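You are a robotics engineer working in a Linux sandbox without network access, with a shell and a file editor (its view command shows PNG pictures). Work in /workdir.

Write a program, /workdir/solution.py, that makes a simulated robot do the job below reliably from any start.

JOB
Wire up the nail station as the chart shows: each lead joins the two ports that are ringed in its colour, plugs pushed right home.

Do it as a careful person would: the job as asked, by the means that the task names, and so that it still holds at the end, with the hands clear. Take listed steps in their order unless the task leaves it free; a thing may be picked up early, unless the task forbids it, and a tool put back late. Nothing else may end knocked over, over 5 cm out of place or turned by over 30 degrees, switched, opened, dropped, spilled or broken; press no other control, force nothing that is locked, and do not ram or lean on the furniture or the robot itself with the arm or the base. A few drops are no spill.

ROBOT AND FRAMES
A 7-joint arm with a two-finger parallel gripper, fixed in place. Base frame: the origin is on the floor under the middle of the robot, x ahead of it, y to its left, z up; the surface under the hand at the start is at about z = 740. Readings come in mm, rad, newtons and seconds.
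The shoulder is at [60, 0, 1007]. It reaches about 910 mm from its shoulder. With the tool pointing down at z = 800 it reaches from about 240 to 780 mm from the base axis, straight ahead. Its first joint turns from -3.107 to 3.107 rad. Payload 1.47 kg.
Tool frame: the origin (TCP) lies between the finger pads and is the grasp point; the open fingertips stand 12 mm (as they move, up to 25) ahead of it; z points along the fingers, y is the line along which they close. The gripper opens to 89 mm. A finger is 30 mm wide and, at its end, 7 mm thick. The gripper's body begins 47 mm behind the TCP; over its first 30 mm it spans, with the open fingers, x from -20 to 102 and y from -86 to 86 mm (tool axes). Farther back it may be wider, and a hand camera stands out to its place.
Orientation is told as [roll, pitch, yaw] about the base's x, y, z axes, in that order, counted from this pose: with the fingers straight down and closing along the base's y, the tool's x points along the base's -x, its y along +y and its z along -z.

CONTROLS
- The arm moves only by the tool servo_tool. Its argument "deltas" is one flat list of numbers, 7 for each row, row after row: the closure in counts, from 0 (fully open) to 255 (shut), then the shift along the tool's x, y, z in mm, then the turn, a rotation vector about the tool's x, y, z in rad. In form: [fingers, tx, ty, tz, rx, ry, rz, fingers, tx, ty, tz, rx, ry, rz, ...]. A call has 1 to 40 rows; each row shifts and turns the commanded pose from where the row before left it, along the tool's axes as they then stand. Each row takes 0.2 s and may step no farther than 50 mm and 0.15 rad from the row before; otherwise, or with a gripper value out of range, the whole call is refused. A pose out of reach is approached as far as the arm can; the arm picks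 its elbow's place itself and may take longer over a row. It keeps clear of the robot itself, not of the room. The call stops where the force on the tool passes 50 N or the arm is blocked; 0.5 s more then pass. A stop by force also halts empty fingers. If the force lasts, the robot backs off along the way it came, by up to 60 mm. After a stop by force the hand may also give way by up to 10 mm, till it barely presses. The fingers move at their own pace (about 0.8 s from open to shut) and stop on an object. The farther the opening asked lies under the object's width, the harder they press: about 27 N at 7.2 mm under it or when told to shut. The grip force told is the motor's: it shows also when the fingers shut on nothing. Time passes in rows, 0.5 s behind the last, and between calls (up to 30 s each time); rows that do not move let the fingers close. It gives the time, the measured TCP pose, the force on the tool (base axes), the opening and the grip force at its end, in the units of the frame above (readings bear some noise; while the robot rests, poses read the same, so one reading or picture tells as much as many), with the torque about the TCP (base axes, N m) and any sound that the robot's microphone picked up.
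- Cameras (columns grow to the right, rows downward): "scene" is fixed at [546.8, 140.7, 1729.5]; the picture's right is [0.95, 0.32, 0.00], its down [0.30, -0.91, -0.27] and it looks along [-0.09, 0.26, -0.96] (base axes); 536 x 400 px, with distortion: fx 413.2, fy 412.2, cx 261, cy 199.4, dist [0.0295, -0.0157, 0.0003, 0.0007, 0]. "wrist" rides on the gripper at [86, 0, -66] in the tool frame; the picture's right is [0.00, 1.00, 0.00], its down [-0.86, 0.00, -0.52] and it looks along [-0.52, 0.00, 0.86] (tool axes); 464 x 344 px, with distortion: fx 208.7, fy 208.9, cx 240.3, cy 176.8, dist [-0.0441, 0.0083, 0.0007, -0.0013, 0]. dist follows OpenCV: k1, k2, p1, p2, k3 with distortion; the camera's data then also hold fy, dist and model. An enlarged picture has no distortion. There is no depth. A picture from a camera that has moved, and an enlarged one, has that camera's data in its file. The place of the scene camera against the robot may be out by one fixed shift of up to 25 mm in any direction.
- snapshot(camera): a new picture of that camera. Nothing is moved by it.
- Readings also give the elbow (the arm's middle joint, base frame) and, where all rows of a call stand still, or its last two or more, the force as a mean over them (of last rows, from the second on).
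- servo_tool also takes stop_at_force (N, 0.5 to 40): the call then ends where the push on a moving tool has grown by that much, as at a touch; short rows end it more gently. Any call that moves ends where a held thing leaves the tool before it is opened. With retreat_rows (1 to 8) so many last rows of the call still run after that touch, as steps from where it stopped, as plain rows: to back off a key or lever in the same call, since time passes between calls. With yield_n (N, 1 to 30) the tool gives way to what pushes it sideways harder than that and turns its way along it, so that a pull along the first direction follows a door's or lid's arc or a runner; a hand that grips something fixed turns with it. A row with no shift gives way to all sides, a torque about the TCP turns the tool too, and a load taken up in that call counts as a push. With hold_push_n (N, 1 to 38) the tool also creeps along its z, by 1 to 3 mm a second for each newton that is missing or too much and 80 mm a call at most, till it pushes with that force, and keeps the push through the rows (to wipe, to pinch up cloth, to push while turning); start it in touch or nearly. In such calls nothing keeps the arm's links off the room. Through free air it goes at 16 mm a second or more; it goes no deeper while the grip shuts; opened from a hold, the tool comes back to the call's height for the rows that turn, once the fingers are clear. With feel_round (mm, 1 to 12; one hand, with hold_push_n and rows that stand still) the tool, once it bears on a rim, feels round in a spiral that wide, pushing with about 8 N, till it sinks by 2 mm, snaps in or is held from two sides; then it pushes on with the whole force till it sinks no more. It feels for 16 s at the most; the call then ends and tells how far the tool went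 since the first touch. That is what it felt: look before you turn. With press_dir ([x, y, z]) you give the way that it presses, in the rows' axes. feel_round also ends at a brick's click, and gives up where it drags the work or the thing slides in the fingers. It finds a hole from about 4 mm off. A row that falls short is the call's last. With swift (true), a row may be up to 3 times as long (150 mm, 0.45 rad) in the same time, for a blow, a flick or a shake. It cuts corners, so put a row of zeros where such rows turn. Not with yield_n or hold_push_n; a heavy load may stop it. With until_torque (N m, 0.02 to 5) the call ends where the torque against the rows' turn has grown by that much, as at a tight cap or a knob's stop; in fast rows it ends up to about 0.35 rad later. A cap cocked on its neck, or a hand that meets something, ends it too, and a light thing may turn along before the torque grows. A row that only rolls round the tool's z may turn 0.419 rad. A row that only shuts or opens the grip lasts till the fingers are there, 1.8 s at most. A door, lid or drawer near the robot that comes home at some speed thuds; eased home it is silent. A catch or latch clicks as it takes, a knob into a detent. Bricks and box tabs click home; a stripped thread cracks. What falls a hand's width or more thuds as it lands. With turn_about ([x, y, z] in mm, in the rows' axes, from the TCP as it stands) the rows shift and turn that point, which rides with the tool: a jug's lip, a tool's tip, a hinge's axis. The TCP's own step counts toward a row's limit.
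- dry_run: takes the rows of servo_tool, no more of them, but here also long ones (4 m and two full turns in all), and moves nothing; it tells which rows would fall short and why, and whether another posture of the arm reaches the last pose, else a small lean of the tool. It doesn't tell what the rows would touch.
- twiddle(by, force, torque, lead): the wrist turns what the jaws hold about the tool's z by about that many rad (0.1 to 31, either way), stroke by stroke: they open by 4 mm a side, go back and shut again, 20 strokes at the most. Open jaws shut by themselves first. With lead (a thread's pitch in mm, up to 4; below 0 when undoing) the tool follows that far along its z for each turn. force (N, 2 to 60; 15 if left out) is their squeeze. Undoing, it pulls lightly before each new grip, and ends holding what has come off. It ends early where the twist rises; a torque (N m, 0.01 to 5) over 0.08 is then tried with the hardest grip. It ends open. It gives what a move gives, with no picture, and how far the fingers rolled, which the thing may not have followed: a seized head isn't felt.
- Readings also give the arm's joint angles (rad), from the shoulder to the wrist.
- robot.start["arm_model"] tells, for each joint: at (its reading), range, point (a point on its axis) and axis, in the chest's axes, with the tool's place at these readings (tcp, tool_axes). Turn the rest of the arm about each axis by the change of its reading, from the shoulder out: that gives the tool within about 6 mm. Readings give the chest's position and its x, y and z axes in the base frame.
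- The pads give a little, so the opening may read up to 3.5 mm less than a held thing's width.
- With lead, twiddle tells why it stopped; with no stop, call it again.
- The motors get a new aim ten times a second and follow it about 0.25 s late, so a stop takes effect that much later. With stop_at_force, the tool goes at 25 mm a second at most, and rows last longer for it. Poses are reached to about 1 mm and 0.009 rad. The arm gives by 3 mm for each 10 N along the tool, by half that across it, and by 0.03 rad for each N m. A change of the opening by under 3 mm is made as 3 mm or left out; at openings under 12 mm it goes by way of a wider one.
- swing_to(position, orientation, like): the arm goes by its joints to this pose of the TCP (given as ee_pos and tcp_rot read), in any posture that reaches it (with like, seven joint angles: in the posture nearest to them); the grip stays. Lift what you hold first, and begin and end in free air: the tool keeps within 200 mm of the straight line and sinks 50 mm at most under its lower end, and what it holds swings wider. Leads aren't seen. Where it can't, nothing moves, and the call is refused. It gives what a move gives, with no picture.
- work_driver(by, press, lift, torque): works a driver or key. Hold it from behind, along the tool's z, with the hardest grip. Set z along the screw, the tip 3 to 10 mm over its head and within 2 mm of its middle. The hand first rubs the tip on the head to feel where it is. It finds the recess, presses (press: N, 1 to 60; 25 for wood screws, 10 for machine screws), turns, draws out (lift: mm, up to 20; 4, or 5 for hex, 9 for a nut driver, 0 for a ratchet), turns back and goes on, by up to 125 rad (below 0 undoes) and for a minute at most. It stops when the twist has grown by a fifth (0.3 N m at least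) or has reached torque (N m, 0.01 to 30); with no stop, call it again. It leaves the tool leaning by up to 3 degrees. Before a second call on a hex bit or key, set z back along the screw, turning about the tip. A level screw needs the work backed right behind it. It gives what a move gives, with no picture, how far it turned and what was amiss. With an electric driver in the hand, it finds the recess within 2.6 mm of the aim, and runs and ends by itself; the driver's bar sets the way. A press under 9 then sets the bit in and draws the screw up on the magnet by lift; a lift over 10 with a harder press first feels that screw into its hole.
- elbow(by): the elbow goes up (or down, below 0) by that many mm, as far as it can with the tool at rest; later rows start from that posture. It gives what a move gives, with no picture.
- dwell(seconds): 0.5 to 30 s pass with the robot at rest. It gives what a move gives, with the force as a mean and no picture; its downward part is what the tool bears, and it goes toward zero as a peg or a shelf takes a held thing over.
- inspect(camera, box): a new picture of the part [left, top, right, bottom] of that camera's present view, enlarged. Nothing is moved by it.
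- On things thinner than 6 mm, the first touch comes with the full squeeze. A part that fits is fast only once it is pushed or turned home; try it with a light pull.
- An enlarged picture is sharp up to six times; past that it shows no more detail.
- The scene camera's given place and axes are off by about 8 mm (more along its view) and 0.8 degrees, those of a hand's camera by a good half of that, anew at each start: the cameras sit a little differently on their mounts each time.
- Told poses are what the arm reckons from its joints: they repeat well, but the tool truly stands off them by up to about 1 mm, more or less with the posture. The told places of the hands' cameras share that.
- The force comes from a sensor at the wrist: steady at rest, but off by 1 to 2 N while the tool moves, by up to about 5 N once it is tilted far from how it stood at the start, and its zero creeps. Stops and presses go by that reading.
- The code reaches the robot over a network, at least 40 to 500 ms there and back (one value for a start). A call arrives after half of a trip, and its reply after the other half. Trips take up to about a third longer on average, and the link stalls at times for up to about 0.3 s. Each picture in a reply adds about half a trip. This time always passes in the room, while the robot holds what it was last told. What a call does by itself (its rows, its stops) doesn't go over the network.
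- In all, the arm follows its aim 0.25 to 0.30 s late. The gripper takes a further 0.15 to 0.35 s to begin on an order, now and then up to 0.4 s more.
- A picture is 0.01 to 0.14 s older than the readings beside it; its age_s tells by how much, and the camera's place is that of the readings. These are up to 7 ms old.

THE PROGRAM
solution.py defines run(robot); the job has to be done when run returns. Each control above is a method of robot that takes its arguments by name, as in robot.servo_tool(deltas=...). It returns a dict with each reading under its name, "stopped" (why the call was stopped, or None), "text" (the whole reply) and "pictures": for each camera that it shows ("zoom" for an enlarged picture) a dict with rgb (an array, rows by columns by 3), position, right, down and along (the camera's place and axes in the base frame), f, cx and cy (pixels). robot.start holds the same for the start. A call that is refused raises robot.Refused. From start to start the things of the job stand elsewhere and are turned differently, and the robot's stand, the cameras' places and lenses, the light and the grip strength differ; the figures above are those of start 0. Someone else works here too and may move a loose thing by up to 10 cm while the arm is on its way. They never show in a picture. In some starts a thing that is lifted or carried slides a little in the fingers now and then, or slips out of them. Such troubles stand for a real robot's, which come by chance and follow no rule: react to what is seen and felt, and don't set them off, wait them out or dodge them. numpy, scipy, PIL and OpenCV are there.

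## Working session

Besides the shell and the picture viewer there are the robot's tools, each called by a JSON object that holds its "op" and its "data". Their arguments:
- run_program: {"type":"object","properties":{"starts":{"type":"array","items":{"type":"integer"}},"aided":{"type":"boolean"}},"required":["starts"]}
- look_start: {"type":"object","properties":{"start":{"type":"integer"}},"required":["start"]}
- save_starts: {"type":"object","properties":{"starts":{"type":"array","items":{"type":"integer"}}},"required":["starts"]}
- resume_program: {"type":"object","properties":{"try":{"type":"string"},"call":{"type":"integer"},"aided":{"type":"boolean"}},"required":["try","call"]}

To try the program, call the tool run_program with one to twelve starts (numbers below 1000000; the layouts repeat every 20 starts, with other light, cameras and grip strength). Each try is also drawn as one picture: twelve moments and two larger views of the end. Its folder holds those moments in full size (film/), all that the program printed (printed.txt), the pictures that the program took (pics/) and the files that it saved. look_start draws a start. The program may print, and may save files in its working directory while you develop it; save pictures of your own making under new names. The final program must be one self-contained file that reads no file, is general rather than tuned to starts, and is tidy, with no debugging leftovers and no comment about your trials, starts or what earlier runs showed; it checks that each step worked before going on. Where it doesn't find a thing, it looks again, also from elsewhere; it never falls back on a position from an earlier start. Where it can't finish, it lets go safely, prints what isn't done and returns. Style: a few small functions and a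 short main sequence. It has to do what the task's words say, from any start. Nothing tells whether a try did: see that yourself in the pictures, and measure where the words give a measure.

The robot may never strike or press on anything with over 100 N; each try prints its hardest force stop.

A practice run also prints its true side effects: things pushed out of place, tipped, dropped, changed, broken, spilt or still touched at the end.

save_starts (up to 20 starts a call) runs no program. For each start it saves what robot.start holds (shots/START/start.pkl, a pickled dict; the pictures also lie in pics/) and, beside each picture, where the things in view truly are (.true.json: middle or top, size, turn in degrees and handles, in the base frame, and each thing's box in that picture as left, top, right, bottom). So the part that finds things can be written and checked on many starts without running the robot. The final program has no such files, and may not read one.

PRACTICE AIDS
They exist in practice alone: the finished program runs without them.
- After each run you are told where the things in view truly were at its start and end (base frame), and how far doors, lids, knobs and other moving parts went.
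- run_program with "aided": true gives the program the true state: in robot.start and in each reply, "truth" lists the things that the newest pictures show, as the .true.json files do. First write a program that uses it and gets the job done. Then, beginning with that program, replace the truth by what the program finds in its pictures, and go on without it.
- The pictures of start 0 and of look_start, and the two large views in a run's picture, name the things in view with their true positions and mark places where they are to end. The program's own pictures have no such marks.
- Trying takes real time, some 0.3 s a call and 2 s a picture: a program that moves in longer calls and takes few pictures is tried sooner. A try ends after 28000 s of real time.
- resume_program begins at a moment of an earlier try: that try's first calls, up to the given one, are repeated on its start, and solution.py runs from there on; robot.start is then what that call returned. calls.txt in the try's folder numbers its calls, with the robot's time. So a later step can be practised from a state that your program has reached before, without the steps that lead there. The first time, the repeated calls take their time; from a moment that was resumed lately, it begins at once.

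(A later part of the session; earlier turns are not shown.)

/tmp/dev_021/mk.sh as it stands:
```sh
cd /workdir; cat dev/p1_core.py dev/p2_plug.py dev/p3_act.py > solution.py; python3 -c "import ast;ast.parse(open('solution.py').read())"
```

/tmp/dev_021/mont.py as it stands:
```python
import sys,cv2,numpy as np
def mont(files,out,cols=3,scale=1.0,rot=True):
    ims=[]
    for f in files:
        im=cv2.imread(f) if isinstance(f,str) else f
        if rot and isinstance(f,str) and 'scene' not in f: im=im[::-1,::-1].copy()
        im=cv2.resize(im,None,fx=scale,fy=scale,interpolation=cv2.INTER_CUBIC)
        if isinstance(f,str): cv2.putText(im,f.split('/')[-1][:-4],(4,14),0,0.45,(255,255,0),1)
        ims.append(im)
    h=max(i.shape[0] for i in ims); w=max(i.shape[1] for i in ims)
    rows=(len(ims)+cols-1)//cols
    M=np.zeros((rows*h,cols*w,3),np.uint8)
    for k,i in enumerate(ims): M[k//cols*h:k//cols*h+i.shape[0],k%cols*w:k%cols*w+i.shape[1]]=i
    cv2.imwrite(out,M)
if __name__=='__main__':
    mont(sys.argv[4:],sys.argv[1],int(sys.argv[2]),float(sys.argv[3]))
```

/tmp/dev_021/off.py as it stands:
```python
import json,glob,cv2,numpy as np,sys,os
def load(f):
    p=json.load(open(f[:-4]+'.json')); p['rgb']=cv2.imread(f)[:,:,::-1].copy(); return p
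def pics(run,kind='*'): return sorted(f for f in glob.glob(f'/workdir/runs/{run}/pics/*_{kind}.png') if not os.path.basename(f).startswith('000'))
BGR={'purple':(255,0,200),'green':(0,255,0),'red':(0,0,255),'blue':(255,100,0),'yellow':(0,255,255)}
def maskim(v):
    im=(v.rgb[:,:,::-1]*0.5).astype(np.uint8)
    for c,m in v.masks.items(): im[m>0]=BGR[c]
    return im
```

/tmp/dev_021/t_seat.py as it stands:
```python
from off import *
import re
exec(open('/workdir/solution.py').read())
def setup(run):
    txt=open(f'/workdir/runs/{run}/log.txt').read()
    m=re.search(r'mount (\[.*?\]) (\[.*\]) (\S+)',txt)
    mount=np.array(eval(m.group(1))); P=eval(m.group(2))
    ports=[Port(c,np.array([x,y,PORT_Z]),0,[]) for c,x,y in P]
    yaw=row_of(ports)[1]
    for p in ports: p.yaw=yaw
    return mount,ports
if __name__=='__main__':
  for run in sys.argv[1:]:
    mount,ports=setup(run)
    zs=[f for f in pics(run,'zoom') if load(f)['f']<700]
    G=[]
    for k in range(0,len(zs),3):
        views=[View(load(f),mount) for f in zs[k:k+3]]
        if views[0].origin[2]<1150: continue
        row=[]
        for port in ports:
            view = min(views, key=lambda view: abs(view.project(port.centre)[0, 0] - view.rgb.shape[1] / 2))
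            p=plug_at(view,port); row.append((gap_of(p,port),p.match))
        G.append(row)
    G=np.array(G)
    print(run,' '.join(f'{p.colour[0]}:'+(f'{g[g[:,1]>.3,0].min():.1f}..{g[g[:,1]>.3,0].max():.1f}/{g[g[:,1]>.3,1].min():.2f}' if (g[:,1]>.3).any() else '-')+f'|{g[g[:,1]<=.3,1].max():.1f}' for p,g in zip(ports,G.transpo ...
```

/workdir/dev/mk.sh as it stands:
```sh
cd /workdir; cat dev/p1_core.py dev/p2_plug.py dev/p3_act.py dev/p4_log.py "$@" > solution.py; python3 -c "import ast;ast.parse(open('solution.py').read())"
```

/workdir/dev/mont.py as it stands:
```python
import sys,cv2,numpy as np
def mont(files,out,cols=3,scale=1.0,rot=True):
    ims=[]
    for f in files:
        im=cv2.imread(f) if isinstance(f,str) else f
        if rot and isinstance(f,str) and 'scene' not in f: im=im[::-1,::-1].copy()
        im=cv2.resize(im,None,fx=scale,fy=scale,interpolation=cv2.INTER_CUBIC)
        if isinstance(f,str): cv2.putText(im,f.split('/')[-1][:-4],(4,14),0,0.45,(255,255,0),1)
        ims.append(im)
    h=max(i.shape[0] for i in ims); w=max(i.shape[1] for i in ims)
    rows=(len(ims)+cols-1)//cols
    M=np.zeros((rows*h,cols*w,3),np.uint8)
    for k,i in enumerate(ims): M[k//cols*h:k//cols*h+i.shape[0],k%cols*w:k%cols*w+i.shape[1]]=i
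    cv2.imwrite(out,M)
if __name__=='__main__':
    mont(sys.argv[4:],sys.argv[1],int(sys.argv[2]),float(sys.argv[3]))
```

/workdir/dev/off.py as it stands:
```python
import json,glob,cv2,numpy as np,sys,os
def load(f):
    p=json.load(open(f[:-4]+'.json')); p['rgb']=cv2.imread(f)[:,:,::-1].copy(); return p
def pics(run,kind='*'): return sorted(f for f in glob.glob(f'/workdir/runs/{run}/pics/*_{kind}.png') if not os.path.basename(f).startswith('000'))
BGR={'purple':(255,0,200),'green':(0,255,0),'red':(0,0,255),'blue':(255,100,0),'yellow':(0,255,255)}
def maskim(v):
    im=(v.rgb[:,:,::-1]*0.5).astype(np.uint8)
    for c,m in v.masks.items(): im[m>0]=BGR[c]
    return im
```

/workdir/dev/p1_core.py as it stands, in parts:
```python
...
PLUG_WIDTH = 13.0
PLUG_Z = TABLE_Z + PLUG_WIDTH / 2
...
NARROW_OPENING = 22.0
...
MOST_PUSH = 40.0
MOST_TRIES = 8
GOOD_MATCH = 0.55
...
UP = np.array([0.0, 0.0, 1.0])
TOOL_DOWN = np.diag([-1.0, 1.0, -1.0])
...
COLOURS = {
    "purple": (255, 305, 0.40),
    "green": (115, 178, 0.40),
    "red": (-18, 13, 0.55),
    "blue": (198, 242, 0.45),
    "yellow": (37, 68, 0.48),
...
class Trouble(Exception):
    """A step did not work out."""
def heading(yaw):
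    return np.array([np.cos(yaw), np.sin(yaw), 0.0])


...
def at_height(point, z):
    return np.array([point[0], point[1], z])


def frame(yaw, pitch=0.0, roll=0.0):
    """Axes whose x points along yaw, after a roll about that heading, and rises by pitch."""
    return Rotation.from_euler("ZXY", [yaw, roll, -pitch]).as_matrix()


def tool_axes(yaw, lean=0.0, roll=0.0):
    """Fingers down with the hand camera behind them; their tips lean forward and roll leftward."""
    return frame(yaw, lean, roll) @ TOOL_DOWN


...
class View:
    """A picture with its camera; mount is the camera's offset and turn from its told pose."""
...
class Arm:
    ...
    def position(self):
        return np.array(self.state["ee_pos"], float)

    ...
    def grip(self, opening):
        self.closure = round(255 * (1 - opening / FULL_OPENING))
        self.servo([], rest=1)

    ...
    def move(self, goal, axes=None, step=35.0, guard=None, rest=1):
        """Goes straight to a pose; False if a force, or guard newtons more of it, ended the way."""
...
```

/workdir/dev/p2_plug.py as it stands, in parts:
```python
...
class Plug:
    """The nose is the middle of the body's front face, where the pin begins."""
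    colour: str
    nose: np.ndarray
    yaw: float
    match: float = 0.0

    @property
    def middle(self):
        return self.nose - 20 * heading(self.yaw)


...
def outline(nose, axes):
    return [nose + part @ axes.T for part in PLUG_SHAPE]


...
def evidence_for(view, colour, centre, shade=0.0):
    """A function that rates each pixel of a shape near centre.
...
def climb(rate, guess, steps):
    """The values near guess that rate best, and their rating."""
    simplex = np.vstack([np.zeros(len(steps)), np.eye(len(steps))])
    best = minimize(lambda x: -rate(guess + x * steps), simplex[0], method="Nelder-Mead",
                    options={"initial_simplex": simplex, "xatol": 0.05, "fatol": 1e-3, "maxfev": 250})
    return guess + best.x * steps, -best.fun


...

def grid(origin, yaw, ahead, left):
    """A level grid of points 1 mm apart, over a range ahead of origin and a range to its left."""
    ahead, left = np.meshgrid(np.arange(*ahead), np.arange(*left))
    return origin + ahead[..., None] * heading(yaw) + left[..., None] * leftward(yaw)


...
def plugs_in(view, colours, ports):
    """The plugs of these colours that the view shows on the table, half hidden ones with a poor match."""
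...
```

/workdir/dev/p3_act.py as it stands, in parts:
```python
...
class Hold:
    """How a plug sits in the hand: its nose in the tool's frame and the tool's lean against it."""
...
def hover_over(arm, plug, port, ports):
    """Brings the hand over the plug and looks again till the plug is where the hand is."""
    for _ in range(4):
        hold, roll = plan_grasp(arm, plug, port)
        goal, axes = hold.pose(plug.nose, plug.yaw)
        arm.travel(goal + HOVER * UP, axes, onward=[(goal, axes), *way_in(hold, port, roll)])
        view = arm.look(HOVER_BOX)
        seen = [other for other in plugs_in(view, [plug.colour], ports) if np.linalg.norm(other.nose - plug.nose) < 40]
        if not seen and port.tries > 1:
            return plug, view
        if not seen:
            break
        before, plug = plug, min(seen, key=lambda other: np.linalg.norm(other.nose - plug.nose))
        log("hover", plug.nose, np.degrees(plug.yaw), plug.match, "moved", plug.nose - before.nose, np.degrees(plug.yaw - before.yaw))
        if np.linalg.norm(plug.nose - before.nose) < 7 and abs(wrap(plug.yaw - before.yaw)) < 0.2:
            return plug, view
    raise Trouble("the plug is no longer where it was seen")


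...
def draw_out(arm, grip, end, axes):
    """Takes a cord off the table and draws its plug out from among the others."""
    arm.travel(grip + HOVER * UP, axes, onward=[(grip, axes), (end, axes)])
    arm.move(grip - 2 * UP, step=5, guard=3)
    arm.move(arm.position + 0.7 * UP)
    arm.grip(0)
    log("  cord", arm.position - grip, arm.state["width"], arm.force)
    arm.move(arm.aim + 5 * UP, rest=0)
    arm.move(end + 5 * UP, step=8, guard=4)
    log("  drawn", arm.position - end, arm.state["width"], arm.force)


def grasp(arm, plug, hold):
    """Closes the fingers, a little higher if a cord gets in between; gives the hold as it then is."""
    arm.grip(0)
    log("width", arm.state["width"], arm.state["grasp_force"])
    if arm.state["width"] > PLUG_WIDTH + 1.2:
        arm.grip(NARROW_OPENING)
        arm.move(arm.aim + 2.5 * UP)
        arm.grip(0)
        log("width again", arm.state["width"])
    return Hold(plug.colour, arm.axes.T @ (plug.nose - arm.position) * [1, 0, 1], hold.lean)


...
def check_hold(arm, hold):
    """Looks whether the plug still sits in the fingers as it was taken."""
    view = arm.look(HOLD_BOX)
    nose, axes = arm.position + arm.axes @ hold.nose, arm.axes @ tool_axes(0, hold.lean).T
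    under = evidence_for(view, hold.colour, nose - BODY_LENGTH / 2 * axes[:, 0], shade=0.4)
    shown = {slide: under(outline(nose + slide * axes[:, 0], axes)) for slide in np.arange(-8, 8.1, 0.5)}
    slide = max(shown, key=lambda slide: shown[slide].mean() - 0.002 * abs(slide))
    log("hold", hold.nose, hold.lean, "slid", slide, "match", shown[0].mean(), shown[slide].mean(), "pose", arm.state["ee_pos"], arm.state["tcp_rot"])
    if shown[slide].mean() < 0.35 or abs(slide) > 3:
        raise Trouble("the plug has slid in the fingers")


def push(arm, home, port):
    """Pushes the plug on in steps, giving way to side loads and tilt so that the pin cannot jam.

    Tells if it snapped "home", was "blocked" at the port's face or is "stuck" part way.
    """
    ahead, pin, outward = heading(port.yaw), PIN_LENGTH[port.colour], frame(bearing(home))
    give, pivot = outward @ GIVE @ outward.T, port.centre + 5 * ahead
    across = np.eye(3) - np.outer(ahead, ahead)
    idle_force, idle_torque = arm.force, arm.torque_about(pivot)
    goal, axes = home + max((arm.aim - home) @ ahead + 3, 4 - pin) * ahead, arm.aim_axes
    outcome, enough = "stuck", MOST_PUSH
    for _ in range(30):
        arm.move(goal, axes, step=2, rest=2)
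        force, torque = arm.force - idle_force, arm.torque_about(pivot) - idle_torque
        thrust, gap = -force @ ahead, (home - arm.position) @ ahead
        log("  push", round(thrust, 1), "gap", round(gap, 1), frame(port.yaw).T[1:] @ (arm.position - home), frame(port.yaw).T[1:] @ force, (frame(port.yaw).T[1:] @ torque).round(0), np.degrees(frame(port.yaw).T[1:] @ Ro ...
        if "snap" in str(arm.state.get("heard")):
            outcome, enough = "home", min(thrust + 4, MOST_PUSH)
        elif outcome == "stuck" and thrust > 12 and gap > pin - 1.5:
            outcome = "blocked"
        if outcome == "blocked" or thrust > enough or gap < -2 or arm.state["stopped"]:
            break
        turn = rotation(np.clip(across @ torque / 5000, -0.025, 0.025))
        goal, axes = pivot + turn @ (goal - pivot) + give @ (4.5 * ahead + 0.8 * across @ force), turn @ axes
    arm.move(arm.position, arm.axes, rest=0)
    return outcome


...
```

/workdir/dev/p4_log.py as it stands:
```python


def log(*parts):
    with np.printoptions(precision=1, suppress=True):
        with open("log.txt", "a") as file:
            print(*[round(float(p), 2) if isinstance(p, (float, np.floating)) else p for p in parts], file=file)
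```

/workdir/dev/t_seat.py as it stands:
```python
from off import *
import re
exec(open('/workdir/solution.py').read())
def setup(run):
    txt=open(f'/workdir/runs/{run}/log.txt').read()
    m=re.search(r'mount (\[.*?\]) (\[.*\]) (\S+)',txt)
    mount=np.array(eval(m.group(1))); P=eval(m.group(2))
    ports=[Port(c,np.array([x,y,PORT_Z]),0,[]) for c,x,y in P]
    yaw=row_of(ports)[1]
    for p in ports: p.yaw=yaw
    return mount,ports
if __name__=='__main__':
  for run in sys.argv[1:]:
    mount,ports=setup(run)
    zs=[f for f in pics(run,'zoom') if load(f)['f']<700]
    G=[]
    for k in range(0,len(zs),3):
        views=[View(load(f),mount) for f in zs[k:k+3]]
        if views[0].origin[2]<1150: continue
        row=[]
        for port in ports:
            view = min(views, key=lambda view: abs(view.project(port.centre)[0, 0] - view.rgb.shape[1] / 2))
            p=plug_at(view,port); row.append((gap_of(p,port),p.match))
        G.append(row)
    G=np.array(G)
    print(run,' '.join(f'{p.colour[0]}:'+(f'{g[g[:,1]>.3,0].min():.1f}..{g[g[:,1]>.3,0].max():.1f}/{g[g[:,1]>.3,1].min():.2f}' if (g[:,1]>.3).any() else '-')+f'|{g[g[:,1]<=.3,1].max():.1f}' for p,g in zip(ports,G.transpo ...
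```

View /workdir/runs/022_start44/film.png

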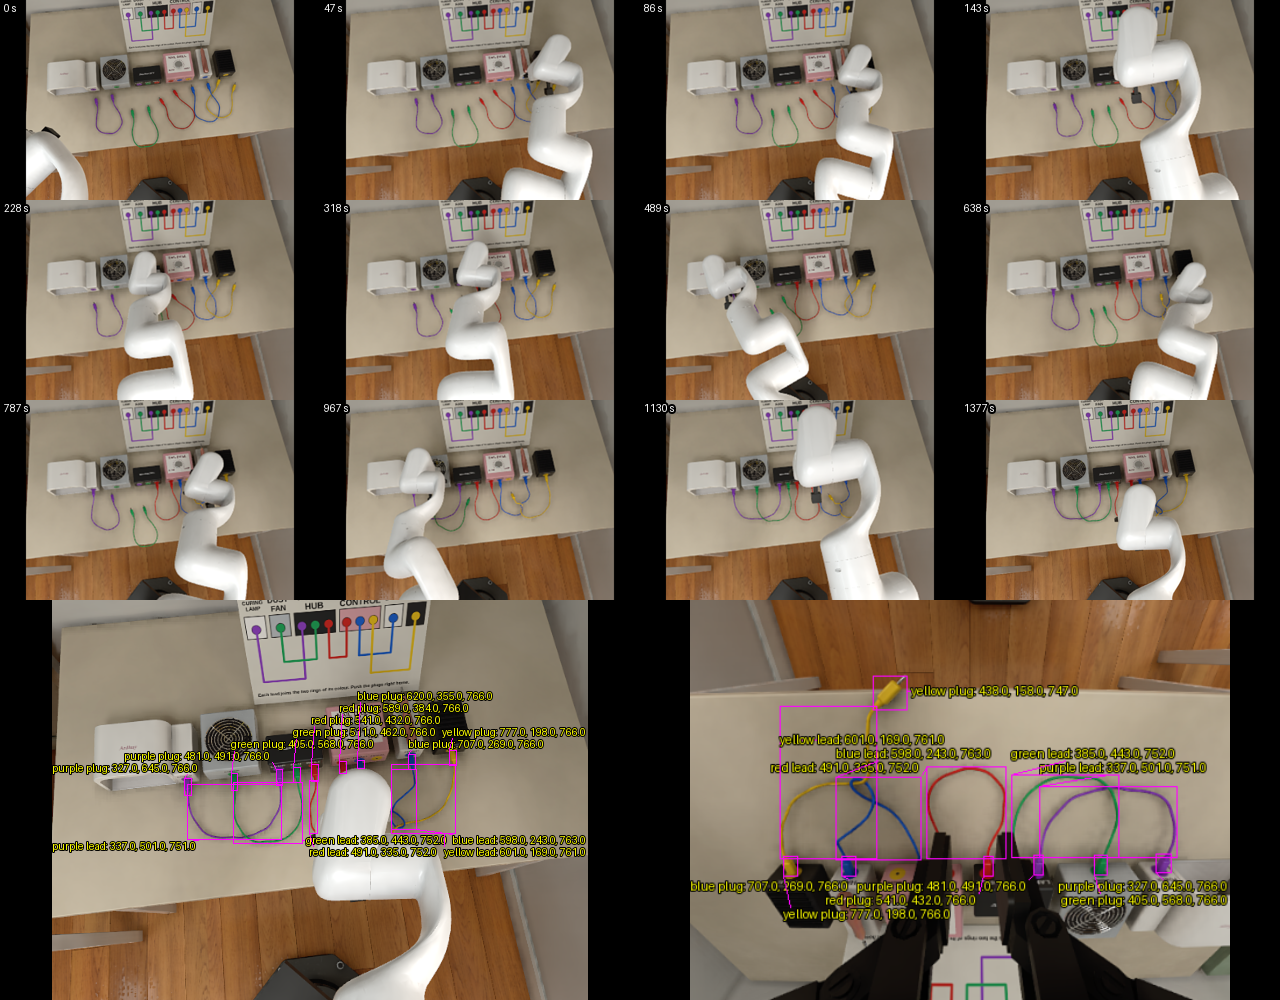

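```bash
cd /workdir && awk '/^MOVE yellow 125/{p=1} /^seats/{p=0} p' runs/022_start44/log.txt | grep -vE "^draw plan|^slant" | cut -c1-150 | head -90
```

```text
MOVE yellow 125 try 1 t 538.6
hover [757.5 217.3 746.5] 15.99 0.88 moved [ 1.1 -1.3  0. ] -0.35
down 0 [-0.3 -0.9 -0.5] [ 0.4 -0.1 -0.8]
width 13.2 27.5
FAULT hold [-2.3  0.  -1.5]
carry 0.0 -0.0
hold [-23.5   0.   21.1] 0.0 slid -4.5 match 0.74 0.85 pose [587.6, 262.2, 809.2] [-0.002, 0.0, 0.778]
set down 1.0 [0.2 0.3 0.7]
  stopped: stopped in row 9: the force on the tool changed by as much as was asked; the commanded pose now lies on the row's line, as far along as the
TROUBLE yellow the plug has slid in the fingers
MOVE yellow 125 try 2 t 694.3
hover [642.7 245.7 746.5] 39.97 0.83 moved [1.6 0.7 0. ] -8.06
down 0 [-0.  -0.1  0. ] [ 0.1 -0.1 -0.3]
width 13.2 28.3
carry 0.0 -0.0
hold [-19.6   0.   23.3] 0.0 slid -0.5 match 0.62 0.62 pose [590.2, 265.2, 811.7] [0.001, 0.002, 0.78]
ready [-0.5 -0.  -0.2] [ 0.2 -0.2  0. ]
  push 0.3 gap 10.6 [ 0.1 -0.4] [-0.1 -0.3] [-48.  10.] [-0.3  0.2]  12.8
  push 4.0 gap 10.5 [ 0.1 -0.4] [ 0.  -0.1] [-27.  -3.] [-0.2  0.1]  12.8
  push 9.0 gap 10.4 [ 0.1 -0.3] [-0.1 -0.2] [-3. 11.] [0.  0.1]  12.8
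  push 13.1 gap 10.3 [ 0.1 -0.2] [0.8 0.4] [24.  1.] [0.3 0. ]  12.8
  push 15.1 gap 10.1 [0.2 0.4] [-0.3 -0.9] [41.  0.] [ 1.1 -0.3]  12.8
  push 18.9 gap 9.7 [0.2 0.9] [-0.8 -0.7] [49. 10.] [ 1.9 -0.2]  12.8
  push 23.2 gap 9.0 [0.2 1.3] [ 0.1 -0.6] [95.  9.] [ 3.  -0.1]  12.8
  push 29.4 gap 8.4 [0.1 2. ] [0.4 1.1] [71.  4.] [ 4.5 -0. ]  12.8
  push 31.7 gap 7.2 [0.1 3.4] [-0.3 -0.3] [58. -1.] [ 6.  -0.1]  12.8
  push 29.1 gap 1.8 [0.6 7.7] [-1.4  0.9] [-60.   8.] [ 6.2 -0.2]  12.8
  push 21.2 gap -4.3 [ 1.1 11.6] [-1.4  0.7] [-5. 14.] [4.6 0. ]  12.8
MOVE yellow 125 try 3 t 751.9
hover [604.5 288.8 746.5] 61.21 0.74 moved [0.4 1.4 0. ] -11.01
down 0 [-0.2  0.7 -0.9] [ 0.4  0.  -0.5]
width 16.8 28.0
width again 13.2
FAULT drop False 1.0
TROUBLE yellow the plug slipped out of the fingers
MOVE yellow 125 try 4 t 972.5
hover [617.3 282.  746.5] 50.02 0.71 moved [1.1 1.5 0. ] -13.2
hover [616.8 281.3 746.5] 56.1 0.72 moved [-0.5 -0.7  0. ] 6.08
down 0 [ 0.5 -0.2  0. ] [ 0.  -0.2 -0.7]
width 16.0 28.1
width again 13.2
carry 0.0 -0.0
hold [-19.6   0.   25.4] 0.0 slid 2.0 match 0.53 0.56 pose [590.8, 265.0, 813.4] [0.002, 0.002, 0.784]
ready [-0.8 -0.1 -0.4] [ 0.1 -0.4 -1.1]
  push 0.1 gap 10.2 [-0.1  0.1] [ 0. -0.] [ 14. -15.] [ 0.2 -0.1]  12.8
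  push 2.6 gap 8.9 [-0.2  0.9] [-0.5  0.3] [ 1. -9.] [ 0.4 -0.2]  12.8
  push 5.0 gap 8.7 [0.1 1.4] [-0.7 -1.2] [  0. -10.] [ 0.7 -0.5]  12.8
  push 9.5 gap 8.5 [0.2 1.6] [ 0.2 -0.3] [ 50. -19.] [ 1.2 -0.7]  12.8
  push 14.5 gap 7.8 [0.3 2.4] [ 1.  -0.9] [ 82. -12.] [ 2.3 -1.1]  12.8
  push 18.4 gap 7.2 [0.4 2.9] [-0.1 -0.1] [ 24. -25.] [ 3.5 -1.2]  12.8
  push 22.9 gap 6.8 [0.8 3.4] [ 1.1 -0.8] [ 63. -21.] [ 4.5 -1.8]  12.8
  push 26.8 gap 6.2 [0.9 3.7] [-0.1  0.3] [119. -16.] [ 5.4 -2.1]  12.8
  push 24.4 gap 1.7 [0.8 7.7] [-1.2  0.9] [ 64. -15.] [ 6.4 -2.2]  12.8
  push 22.2 gap -3.5 [ 1.1 11.4] [-1.4  1.2] [ 53. -14.] [ 7.3 -2.5]  12.8
MOVE yellow 125 try 5 t 1130.3
hover [604.5 287.7 746.5] 57.48 0.7 moved [0.8 1.6 0. ] -15.29
hover [603.9 288.2 746.5] 66.35 0.7 moved [-0.6  0.5  0. ] 8.87
down 0 [0.4 0.2 0.3] [ 0.4 -0.2 -0.8]
width 13.2 28.2
carry 0.0 -0.0
hold [-19.1   0.   23.5] 0.0 slid 2.5 match 0.52 0.54 pose [590.6, 265.2, 811.6] [0.002, 0.002, 0.786]
ready [-0.2 -0.3  0.3] [ 0.2 -0.8 -0.8]
  push 0.0 gap 10.2 [-0.4 -0.2] [0.3 0.2] [  5. -26.] [0.1 0.1]  13.2
  push 2.3 gap 8.2 [0.6 1.7] [ 0.1 -0.5] [ 12. -28.] [ 0.3 -0.6]  13.2
  push 5.2 gap 7.9 [0.8 2. ] [ 0.1 -0.7] [ 37. -27.] [ 0.9 -0.7]  13.2
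  push 9.5 gap 7.8 [1.1 2.3] [-0.9 -0.2] [ 12. -18.] [ 1.5 -1.1]  13.2
  push 13.6 gap 7.4 [1.3 2.6] [-0.1  0.4] [60. -7.] [ 2.2 -1.3]  13.2
  push 18.2 gap 6.8 [1.3 3.1] [0.1 0.3] [64. -8.] [ 3.3 -1.8]  13.2
  push 22.8 gap 6.3 [1.3 3.9] [0.8 0.1] [ 58. -15.] [ 4.6 -1.5]  13.2
  push 27.4 gap 5.5 [1.3 4.4] [ 0.1 -0.1] [ 63. -16.] [ 5.9 -2. ]  13.2
  push 22.3 gap -3.5 [ 2.  12.2] [-0.8  2.6] [-412.  115.] [ 5.  -1.7]  13.2
MOVE yellow 125 try 6 t 1193.9
hover [607.5 286.  746.5] 54.85 0.68 moved [0.8 1.5 0. ] -14.39
hover [606.8 286.1 746.5] 62.85 0.68 moved [-0.7  0.1  0. ] 8.0
down 0 [ 0.1 -0.2 -0.4] [ 0.2 -0.6 -0.9]
width 13.2 27.9
carry 0.0 -0.0
hold [-19.7   0.   22.9] 0.0 slid 3.0 match 0.45 0.49 pose [590.9, 265.2, 811.1] [0.003, 0.0, 0.789]
ready [ 0.1 -0.4 -0.2] [ 0.1 -0.3 -0.6]
  push 0.3 gap 10.3 [-0.5  0.6] [-0.1 -0.2] [-45.   1.] [0.  0.2]  12.8
  push 3.9 gap 9.4 [0.1 0.7] [-0.2 -0.1] [-19.  -6.] [-0.1  0.1]  12.8
  push 8.2 gap 9.4 [0.4 0.7] [-0.5  0.3] [-1. -2.] [-0.1 -0.3]  12.8
  push 11.1 gap 9.1 [0.4 0.9] [ 0.1 -0.8] [ 3. -1.] [ 0.3 -0.3]  12.8
  push 15.0 gap 9.0 [0.4 1. ] [ 0.  -0.7] [33.  2.] [ 0.6 -0.3]  12.8
  push 19.1 gap 8.5 [0.7 1.7] [-0.2 -0. ] [16.  6.] [ 1.3 -0.6]  12.8
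  push 24.0 gap 8.0 [0.5 2.2] [-0.2 -0.4] [49.  6.] [ 2.3 -0.5]  12.8
  push 27.8 gap 7.7 [0.6 2.5] [-0.4  0.3] [65.  6.] [ 3.4 -0.6]  12.8
  push 29.3 gap 4.4 [0.4 5.2] [-0.   0.5] [34. -0.] [ 4.2 -0.3]  12.8
  push 25.4 gap -0.4 [0.4 8.9] [-1.2  0.7] [-24.   6.] [ 4.2 -0.3]  12.8
  push 22.6 gap -3.2 [ 0.4 10.6] [-1.5 -0.6] [13.  6.] [ 3.9 -0.2]  12.8
```

```bash
cd /workdir/dev && cat > t_list.py <<'EOF'
from off import *
run=sys.argv[1]
for f in pics(run,'zoom'):
    p=load(f); print(f[-12:-9],round(p['f']),round(p['position'][2]),end=' | ')
EOF
python3 t_list.py 022_start44 | tr '|' '\n' | awk '$3<1000' | tail -32 | xargs -n3 | tr '\n' ';'
```

```text
384 394 881;392 717 875;413 394 874;422 717 870;479 394 881;488 717 877;515 394 880;541 394 880;566 394 881;574 717 876;599 394 880;621 394 881;629 717 877;653 394 881;658 394 880;669 717 880;695 394 880;722 394 880;730 717 877;760 394 881;765 394 881;773 717 878;798 394 880;803 394 881;811 717 877;838 394 881;843 394 880;851 717 878;878 394 880;883 394 881;891 717 879;
```

```bash
cd /workdir && P=runs/022_start44/pics; python3 dev/mont.py v/a.png 3 0.9 $P/479_zoom.png $P/488_zoom.png $P/574_zoom.png $P/765_zoom.png $P/773_zoom.png $P/811_zoom.png && ls -la v/a.png
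```

```text
-rw-r--r-- 1 agent agent 936418 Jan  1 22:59 v/a.png
```

View /workdir/v/a.png

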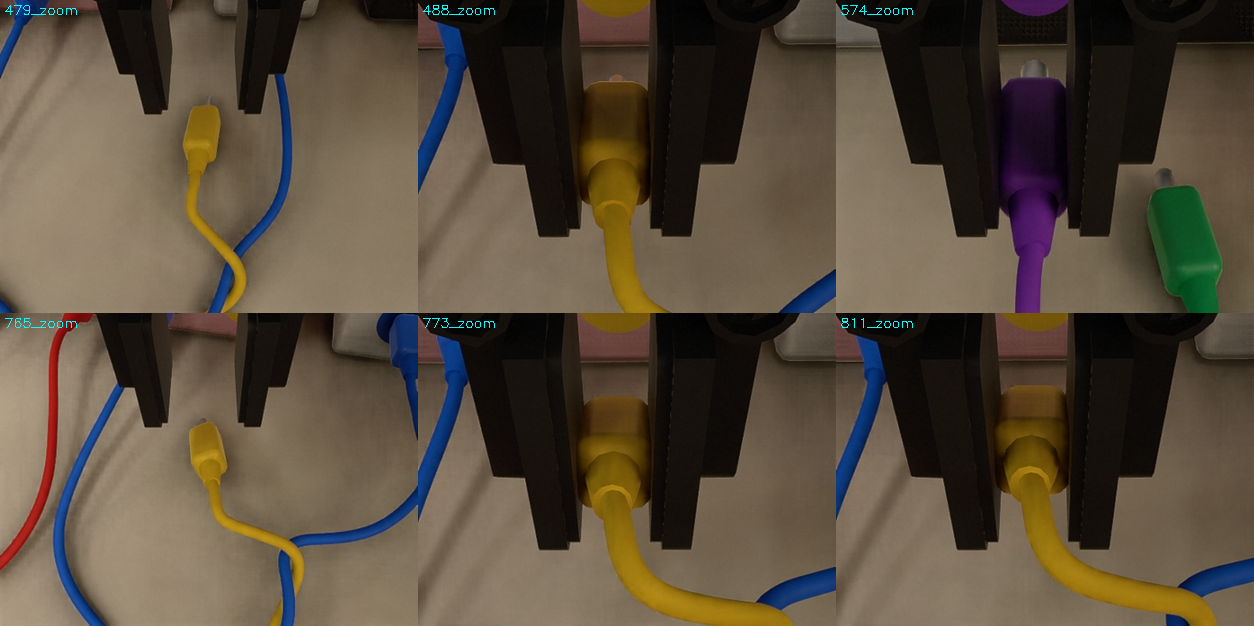

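```bash
cd /workdir && awk '/^MOVE purple/{p=1} /^seats/{p=0} p' runs/022_start54/log.txt | grep -vE "push" | cut -c1-140 | tail -52; echo; grep -h "^hold" runs/021_*/log.txt | awk '{for(i=1;i<=NF;i++) if($i=="match") print $(i+2)}' | sort -n | xargs | cut -c1-300; cd dev; python3 t_list.py 022_start54 | tr '|' '\n' | awk '$3<1000 && $2<500 {print $1}' | tail -9 | xargs
```

```text
ready [-0.3 -0.3  0.2] [ 0.1 -0.1  0. ]
MOVE purple -112 try 1 t 498.3
hover [155.6 547.  746.5] 68.58 0.86 moved [ 0.2 -1.5  0. ] -0.46
draw plan 9 -0.57 [140.6 186.2 208.9 230.2]
slant 0.0 0.0 room 103.52 j7 -3.06 landings [] elbow [57.1, 170.9, 1251.1]
  stopped: stopped in row 11: the force on the tool changed by as much as was asked; the commanded pose now lies on the row's line, as far a
  cord [ 0.2  0.  -0.3] 3.3 [0.2 0.2 0.1]
  drawn [ 0.2 -0.2  4.8] 3.3 [ 0.8 -0.1  0.1]
TROUBLE purple it is hemmed in by other leads
MOVE purple -112 try 2 t 532.3
hover [155.5 546.4 746.5] 59.74 0.85 moved [ 1.1 -1.7  0. ] -1.19
draw plan 8 -0.58 [143.  190.5 205.5 232.9]
slant 0.0 0.0 room 103.88 j7 -2.98 landings [] elbow [38.8, 173.1, 1248.1]
  stopped: stopped in row 11: the force on the tool changed by as much as was asked; the commanded pose now lies on the row's line, as far a
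  cord [-0.3  0.3 -0.3] 3.0 [ 0.3 -0.   0.1]
  drawn [0.  0.1 4.8] 3.0 [ 0.8  0.  -0.1]
TROUBLE purple it is hemmed in by other leads
MOVE purple -112 try 3 t 610.4
hover [196.5 595.1 746.5] 50.68 0.85 moved [1.1 0.5 0. ] 1.46
draw plan 11 -0.51 [ 80.7 126.  165.6 197.6]
slant 0.0 0.0 room 42.65 j7 -2.9 landings [] elbow [32.9, 216.0, 1210.1]
  stopped: stopped in row 11: the force on the tool changed by as much as was asked; the commanded pose now lies on the row's line, as far a
  cord [ 0.2 -0.4 -0.3] 3.3 [ 0.5 -0.1  0. ]
  drawn [0.1 0.  4.7] 3.3 [1.1 0.3 0.2]
TROUBLE purple it is hemmed in by other leads
MOVE purple -112 try 4 t 636.5
hover [153.8 586.4 746.5] 73.58 0.83 moved [ 1.1 -1.2  0. ] 0.9
draw plan 9 -0.61 [112.6 156.5 180.2 213.6]
slant 0.0 0.0 room 74.52 j7 -3.07 landings [] elbow [69.0, 193.8, 1232.9]
  stopped: stopped in row 11: the force on the tool changed by as much as was asked; the commanded pose now lies on the row's line, as far a
  cord [ 0.1 -0.1 -0.4] 3.0 [ 0.3 -0.1  0.1]
  drawn [-0.   0.3  4.9] 3.0 [ 0.4 -0.3 -0.1]
TROUBLE purple it is hemmed in by other leads
MOVE purple -112 try 5 t 663.8
hover [169.7 519.6 746.5] 12.49 0.68 moved [ 0.4 -1.3  0. ] -0.04
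draw plan 4 -0.78 [147.2 189.8 174.9 214.8]
slant 0.0 0.0 room 117.42 j7 -2.03 landings [] elbow [70.0, 159.0, 1258.0]
  stopped: stopped in row 11: the force on the tool changed by as much as was asked; the commanded pose now lies on the row's line, as far a
  cord [-0.2  0.3 -0.5] 3.3 [ 0.5 -0.2  0.2]
  drawn [-0.3  0.6  4.6] 3.3 [ 0.6 -0.2  0. ]
TROUBLE purple it is hemmed in by other leads
MOVE purple -329 try 2 t 690.3
close look 0.0 0.84
MOVE purple -112 try 6 t 704.0
hover [125.5 512.5 746.5] 10.29 0.8 moved [ 1.2 -1.1  0. ] 1.18
draw plan 4 -0.78 [182.7 222.6 208.6 242.2]
slant 0.0 0.0 room 163.18 j7 -1.87 landings [0, -12, 12] elbow [62.0, 151.0, 1264.0]
down 0 [0.1 0.9 0.1] [ 0.5 -0.   0. ]
width 12.9 27.4
carry 0.0 0.0
hold [-19.1  -0.   23.5] 0.0 slid 0.0 match 0.85 0.85 pose [246.9, 468.4, 811.7] [0.005, 0.0, 0.782]
ready [0.1 0.2 0. ] [0.3 0.1 0. ]

0.69 0.69 0.7 0.71 0.72 0.73 0.73 0.74 0.74 0.76 0.76 0.76 0.77 0.77 0.78 0.78 0.79 0.79 0.79 0.79 0.8 0.8 0.8 0.8 0.81 0.81 0.81 0.81 0.81 0.82 0.82 0.82 0.82 0.82 0.82 0.83 0.83 0.83 0.83 0.83 0.83 0.83 0.83 0.83 0.83 0.84 0.84 0.84 0.84 0.84 0.84 0.84 0.84 0.84 0.85 0.85 0.85 0.85 0.85 0.85 0.85 
413 435 457 497 519 541 563 574
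```

```bash
cd /workdir && P=runs/022_start54/pics; python3 dev/mont.py v/a.png 3 0.8 $P/435_zoom.png $P/457_zoom.png $P/497_zoom.png $P/519_zoom.png $P/541_zoom.png $P/574_zoom.png && grep "^seats" runs/022_start54/log.txt | tail -6 | cut -c1-60
```

```text
seats [('p', -4.0, -0.37), ('p+', -0.5, 0.68), ('g+', -0.5, 
seats [('p', -4.0, -0.37), ('p+', -0.5, 0.66), ('g+', 0.0, 0
seats [('p', -4.0, -0.37), ('p+', -0.5, 0.68), ('g+', -0.5, 
seats [('p', -4.0, -0.4), ('p+', 0.0, 0.65), ('g+', -1.0, 0.
seats [('p', -4.0, -0.38), ('p+', -1.0, 0.72), ('g+', -1.0, 
seats [('p+', -0.5, 0.85), ('p+', -0.5, 0.73), ('g+', -0.5, 
```

View /workdir/v/a.png

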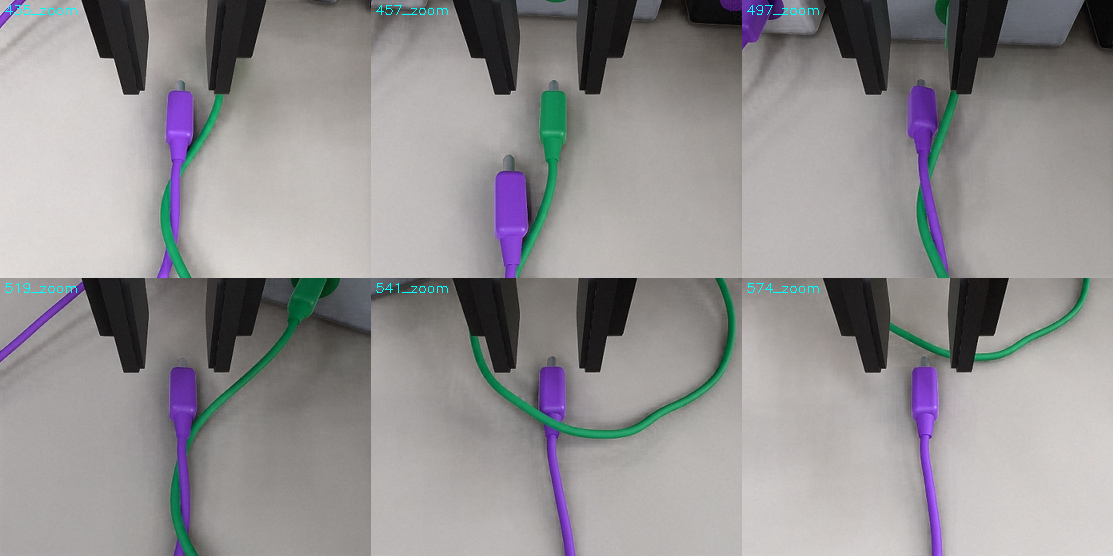

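```bash
cd /workdir && sh dev/mk.sh && cd dev && cat > t_pitch.py <<'EOF'
from t_seat import *
from multiprocessing import Pool
def tilted(view, plug):
    under = evidence_for(view, plug.colour, plug.middle)
    norm = len(under(outline(plug.nose, frame(plug.yaw))))
    def rate(pose):
        return under(outline(at_height(pose, PLUG_Z), frame(pose[2], -abs(pose[3])))).sum() / norm
    fits=[climb(rate, np.array([*plug.nose[:2], plug.yaw, p]), np.array([2,2,0.1,0.1])) for p in (0.05,0.4)]
    pose,r=max(fits,key=lambda f:f[1])
    r0=climb(lambda x: rate([*x,0]), np.array([*plug.nose[:2], plug.yaw]), np.array([2,2,0.1]))[1]
    return pose,r,r0
def work(run):
    mount,ports=setup(run); out=[]
    for f in pics(run,'zoom'):
        pic=load(f)
        if not(pic['f']<500 and pic['position'][2]<930): continue
        v=View(pic,mount)
        tcp=v.told_origin-v.told_axes@np.array([0,-0.86*86+0.52*66,-0.52*86-0.86*66])
        c=[p for p in plugs_in(v,COLOURS,ports) if np.linalg.norm((p.nose-tcp)[:2])<34]
        if not c: continue
        p=min(c,key=lambda p:np.linalg.norm((p.nose-tcp)[:2]))
        pose,r,r0=tilted(v,p)
        out.append((run[-2:],f[-12:-9],p.colour[0],round(float(p.match),2),round(np.degrees(abs(pose[3]))),round(float(r-r0),3),round(float((pose[:2]-p.nose[:2])@heading(p.yaw)[:2]),1),round(np.degrees(pose[2]-p.yaw))))
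    return out
if __name__=='__main__':
    R=sum(Pool(4).map(work,sys.argv[1:]),[])
    print(len(R),np.histogram([r[4] for r in R],[0,2,4,6,8,10,12,15,20,30,60])[0])
    for r in R:
        if r[4]>=7: print(*r)
EOF
time python3 t_pitch.py 022_start{44,47,54,55,56,58} 021_start3{3,4,5,6,7,8} 021_start5{1,2}
```

```text
184 [172   1   1   0   1   0   2   2   5   0]
44 479 y 0.83 8 0.003 -1.3 0
44 515 y 0.74 19 0.018 -3.2 2
44 653 y 0.71 23 0.024 -3.3 3
44 658 y 0.72 14 0.003 -2.2 0
44 760 y 0.7 24 0.028 -3.2 3
44 798 y 0.68 24 0.028 -3.5 4
44 803 y 0.68 14 -0.001 -2.2 0
44 838 y 0.68 25 0.031 -3.5 5
44 878 y 0.67 26 0.029 -3.1 4
44 883 y 0.68 16 0.001 -2.1 -1
real	0m42.994s
user	1m19.847s
sys	0m2.944s
```

```bash
cd /workdir/dev && cat > t_pitch2.py <<'EOF'
from t_seat import *
from multiprocessing import Pool
def work(run):
    mount,ports=setup(run); out=[]
    L=open(f'/workdir/runs/{run}/log.txt').read().split('\n'); H=[]
    for l in L:
        if l.startswith('MOVE'): col=l.split()[1]; fault=False
        if l.startswith('FAULT hold'): fault=True
        m=re.match(r'hold \[(.*?)\] (\S+) slid (\S+) match \S+ (\S+) pose (\[.*?\]) (\[.*?\])',l)
        if m: H.append((col,np.array(m.group(1).split(),float),float(m.group(2)),float(m.group(3)),float(m.group(4)),eval(m.group(5)),eval(m.group(6)),fault))
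    F=[f for f in pics(run,'zoom') if load(f)['f']>700]
    assert len(F)==len(H),(run,len(F),len(H))
    for f,(col,hn,lean,sl,ma,pos,rot,fault) in zip(F,H):
        view=View(load(f),mount); A=Rotation.from_euler("xyz",rot).as_matrix()@TOOL_DOWN
        nose,axes=pos+A@hn,A@tool_axes(0,lean).T
        under=evidence_for(view,col,nose-14*axes[:,0],shade=0.4)
        S={(s,d):under(outline(nose+s*axes[:,0],axes@frame(0,-d))) for s in np.arange(-8,8.1,1) for d in (0,0.1,0.2,0.3,0.4,0.5)}
        a=max(S,key=lambda k:S[k].sum()); b=max(S,key=lambda k:S[k].mean()-0.002*abs(k[0]))
        out.append((run[-2:],f[-12:-9],col[0],fault,sl,ma,'sum',*a,'mean',*b,round(float(S[b].mean()),2)))
    return out
if __name__=='__main__':
    R=sum(Pool(4).map(work,sys.argv[1:]),[])
    G=[r for r in R if not r[3] and r[5]>0.63]
    print(len(G),'sum',np.unique([r[8] for r in G],return_counts=True),np.percentile([r[7] for r in G],[0,5,50,95,100]))
    print('mean',np.unique([r[11] for r in G],return_counts=True),np.percentile([r[10] for r in G],[0,5,50,95,100]),np.percentile([r[4] for r in G],[0,5,50,95,100]))
    for r in R:
        if r[8]>=0.1 or r[5]<=0.63: print(*r)
EOF
time python3 t_pitch2.py 022_start{44,47,54,55,56,58} 021_start3{3,4,5,6,7,8} 021_start5{1,2}
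```

```text
128 sum (array([0. , 0.1]), array([101,  27])) [-3. -2. -1.  0.  1.]
mean (array([0.2, 0.3, 0.4, 0.5]), array([12, 84, 30,  2])) [-6. -5. -3. -2.  0.] [-1.  -0.5  0.   1.   1.5]
44 158 g True 1.5 0.75 sum 0.0 0.1 mean -2.0 0.3 0.8
44 392 y True -4.5 0.85 sum -6.0 0.1 mean -8.0 0.3 0.93
44 488 y False -0.5 0.62 sum -4.0 0.3 mean -5.0 0.4 0.77
44 629 g False 0.5 0.61 sum 0.0 0 mean -2.0 0.2 0.63
44 669 y False 2.0 0.56 sum -2.0 0.4 mean -3.0 0.5 0.84
44 773 y False 2.5 0.54 sum -2.0 0.4 mean -3.0 0.5 0.78
44 811 y False 3.0 0.49 sum -1.0 0.4 mean -3.0 0.5 0.72
44 851 y False 2.0 0.48 sum -3.0 0.4 mean -4.0 0.5 0.72
44 891 y True 3.5 0.49 sum -1.0 0.4 mean -2.0 0.5 0.74
47 070 b False 0.0 0.84 sum -2.0 0.1 mean -5.0 0.4 0.91
47 140 r False 0.0 0.84 sum -1.0 0.1 mean -5.0 0.4 0.93
47 179 b False 0.5 0.85 sum -1.0 0.1 mean -5.0 0.4 0.92
47 463 p True -1.0 0.71 sum -3.0 0.1 mean -5.0 0.3 0.77
47 568 y False 0.0 0.75 sum -1.0 0.1 mean -2.0 0.2 0.8
47 605 y False 0.0 0.79 sum -2.0 0.1 mean -4.0 0.3 0.84
54 165 r False 0.0 0.83 sum -2.0 0.1 mean -4.0 0.3 0.89
54 302 b False 0.0 0.87 sum -2.0 0.1 mean -5.0 0.4 0.95
54 341 p False 0.5 0.86 sum -1.0 0.1 mean -3.0 0.3 0.92
54 380 y False 1.0 0.84 sum 0.0 0.1 mean -2.0 0.3 0.91
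55 051 r True -2.5 0.77 sum -4.0 0.1 mean -7.0 0.4 0.86
55 205 b False -0.5 0.88 sum -2.0 0.1 mean -6.0 0.4 0.96
55 382 y False 0.5 0.75 sum -2.0 0.1 mean -4.0 0.3 0.8
55 455 r False 0.0 0.81 sum -2.0 0.1 mean -4.0 0.3 0.87
56 056 p True 2.5 0.78 sum 1.0 0.1 mean -1.0 0.3 0.84
56 097 b False 0.0 0.86 sum -2.0 0.1 mean -5.0 0.4 0.93
56 198 r True -1.0 0.8 sum -3.0 0.1 mean -6.0 0.4 0.91
58 100 b False 0.5 0.85 sum -1.0 0.1 mean -3.0 0.3 0.92
58 142 r False 0.0 0.82 sum -2.0 0.1 mean -3.0 0.3 0.88
33 092 r False 1.0 0.85 sum -1.0 0.1 mean -3.0 0.3 0.92
33 169 r False 0.0 0.84 sum -2.0 0.1 mean -4.0 0.3 0.91
35 071 r False -1.0 0.81 sum -3.0 0.1 mean -6.0 0.4 0.9
35 128 r False 0.5 0.82 sum -1.0 0.1 mean -5.0 0.4 0.91
35 185 p False 0.0 0.83 sum -2.0 0.1 mean -5.0 0.4 0.93
35 238 g False 0.0 0.79 sum -1.0 0.1 mean -3.0 0.3 0.86
35 320 g False 1.0 0.81 sum -1.0 0.1 mean -3.0 0.3 0.87
35 396 p False 0.0 0.84 sum -2.0 0.1 mean -5.0 0.4 0.93
35 494 y False 0.5 0.82 sum -1.0 0.1 mean -3.0 0.3 0.89
35 543 b False 0.5 0.86 sum -1.0 0.1 mean -4.0 0.4 0.95
35 579 b False 0.0 0.85 sum -2.0 0.1 mean -5.0 0.4 0.94
38 175 b False -0.5 0.89 sum -2.0 0.1 mean -5.0 0.4 0.97
real	0m9.331s
user	0m15.803s
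sys	0m0.735s
```

```bash
cd /workdir && cat > dev/edit.py <<'EOF'
def sub(path, old, new):
    path={'1':'p1_core','2':'p2_plug','3':'p3_act'}[str(path)]; path=f'/workdir/dev/{path}.py'
    s=open(path).read()
    assert s.count(old)==1, (path, old, s.count(old))
    open(path,'w').write(s.replace(old,new))
EOF
cd dev && python3 - <<'EOF'
from edit import sub
sub(1,'MOST_TRIES = 8','MOST_TRIES = 12')
sub(2,'''    """The nose is the middle of the body's front face, where the pin begins."""
    colour: str
    nose: np.ndarray
    yaw: float
    match: float = 0.0
''','''    """The nose is the middle of the body's front face, where the pin begins; droop is its tilt downward."""
    colour: str
    nose: np.ndarray
    yaw: float
    match: float = 0.0
    droop: float = 0.0
''')
sub(2,'''def grid(origin''','''def fit_droop(view, plug):
    """The plug as it lies if its cord props its rear end up, else as it was found."""
    under = evidence_for(view, plug.colour, plug.middle)

    def rate(pose):
        return under(outline(at_height(pose, PLUG_Z), frame(pose[2], -abs(pose[3])))).sum()

    fits = [climb(rate, np.array([*plug.nose[:2], plug.yaw, droop]), np.array([2, 2, 0.1, 0.1])) for droop in (0.05, 0.4)]
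    pose = max(fits, key=lambda fit: fit[1])[0]
    return Plug(plug.colour, at_height(pose, PLUG_Z), pose[2], plug.match, abs(pose[3])) if abs(pose[3]) > 0.1 else plug


def grid(origin''')
sub(3,'''        before, plug = plug, min(seen, key=lambda other: np.linalg.norm(other.nose - plug.nose))
        log("hover", plug.nose, np.degrees(plug.yaw), plug.match, "moved"''','''        before, plug = plug, fit_droop(view, min(seen, key=lambda other: np.linalg.norm(other.nose - plug.nose)))
        log("hover", plug.nose, np.degrees(plug.yaw), plug.match, plug.droop, "moved"''')
sub(3,'''def grasp(arm, plug, hold):''','''def press_flat(arm, level):
    """Takes a propped-up plug higher and higher, till pressing it on the table lays it flat in the fingers."""
    for rise in (4, 8, 12):
        arm.grip(NARROW_OPENING)
        arm.move(level + rise * UP)
        arm.grip(0)
        arm.move(level - 25 * UP, step=1.5, guard=18)
        log("flat", rise, arm.position - level, arm.force, arm.state["width"])
        arm.move(arm.position)
        if arm.position[2] > level[2] - 1.5:
            return


def grasp(arm, plug, hold):''')
sub(3,'''    arm.grip(0)
    log("width", arm.state["width"], arm.state["grasp_force"])
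    if arm.state["width"] > PLUG_WIDTH + 1.2:
        arm.grip(NARROW_OPENING)
        arm.move(arm.aim + 2.5 * UP)
        arm.grip(0)
        log("width again", arm.state["width"])
    return Hold(plug.colour, arm.axes.T @ (plug.nose - arm.position) * [1, 0, 1], hold.lean)
''','''    arm.grip(0)
    level = arm.position
    log("width", arm.state["width"], arm.state["grasp_force"])
    if plug.droop:
        press_flat(arm, level)
    elif arm.state["width"] > PLUG_WIDTH + 1.2:
        arm.grip(NARROW_OPENING)
        arm.move(arm.aim + 2.5 * UP)
        arm.grip(0)
        log("width again", arm.state["width"])
    return Hold(plug.colour, arm.axes.T @ (plug.nose - at_height(level, arm.position[2])) * [1, 0, 1], hold.lean)
''')
s=open('p3_act.py').read()
i=s.index('    shown = {slide:'); j=s.index('def push(')
s=s[:i]+'''    slides = np.arange(-8, 8.1, 0.5)

    def shown(slide, droop=0.0):
        return under(outline(nose + slide * axes[:, 0], axes @ frame(0, -droop)))

    slide = max(slides, key=lambda slide: shown(slide).mean() - 0.002 * abs(slide))
    droop = max(np.arange(0, 0.5, 0.1), key=lambda droop: max(shown(slide, droop).sum() for slide in slides))
    log("hold", hold.nose, hold.lean, "slid", slide, "match", shown(0).mean(), shown(slide).mean(), "pose", arm.state["ee_pos"], arm.state["tcp_rot"], "droop", droop)
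    if shown(slide).mean() < 0.35 or abs(slide) > 3 or droop > 0.25:
        raise Trouble("the plug has slid in the fingers")


'''+s[j:]
open('p3_act.py','w').write(s)
EOF
cd .. && python3 dev/mkres.py 022_start44 && grep -nE "^7(4[5-9]|5[0-9]) |^ *7(4[5-9]|5[0-9])" runs/022_start44/calls.txt | cut -c1-100
```

```text
745:745 1213.4 s servo_tool
746:746 1215.0 s servo_tool
747:747 1217.5 s servo_tool
748:748 1217.9 s dry_run
749:749 1219.9 s servo_tool
750:750 1220.4 s inspect
751:751 1224.2 s servo_tool
752:752 1226.2 s servo_tool
753:753 1228.4 s servo_tool
754:754 1230.2 s servo_tool
755:755 1231.9 s servo_tool
756:756 1233.6 s servo_tool
757:757 1235.4 s servo_tool
758:758 1237.1 s servo_tool
759:759 1238.9 s servo_tool
```

```bash
cd /workdir && awk '$2>1118 && $2<1133' runs/022_start44/calls.txt
```

```text
682 1119.5 s servo_tool
683 1121.1 s servo_tool
684 1122.3 s servo_tool
685 1123.9 s servo_tool
686 1125.5 s servo_tool
687 1126.9 s servo_tool
688 1127.3 s dry_run
689 1130.3 s servo_tool
690 1130.7 s inspect
691 1131.4 s inspect
692 1131.9 s inspect
693 1132.9 s dry_run
```

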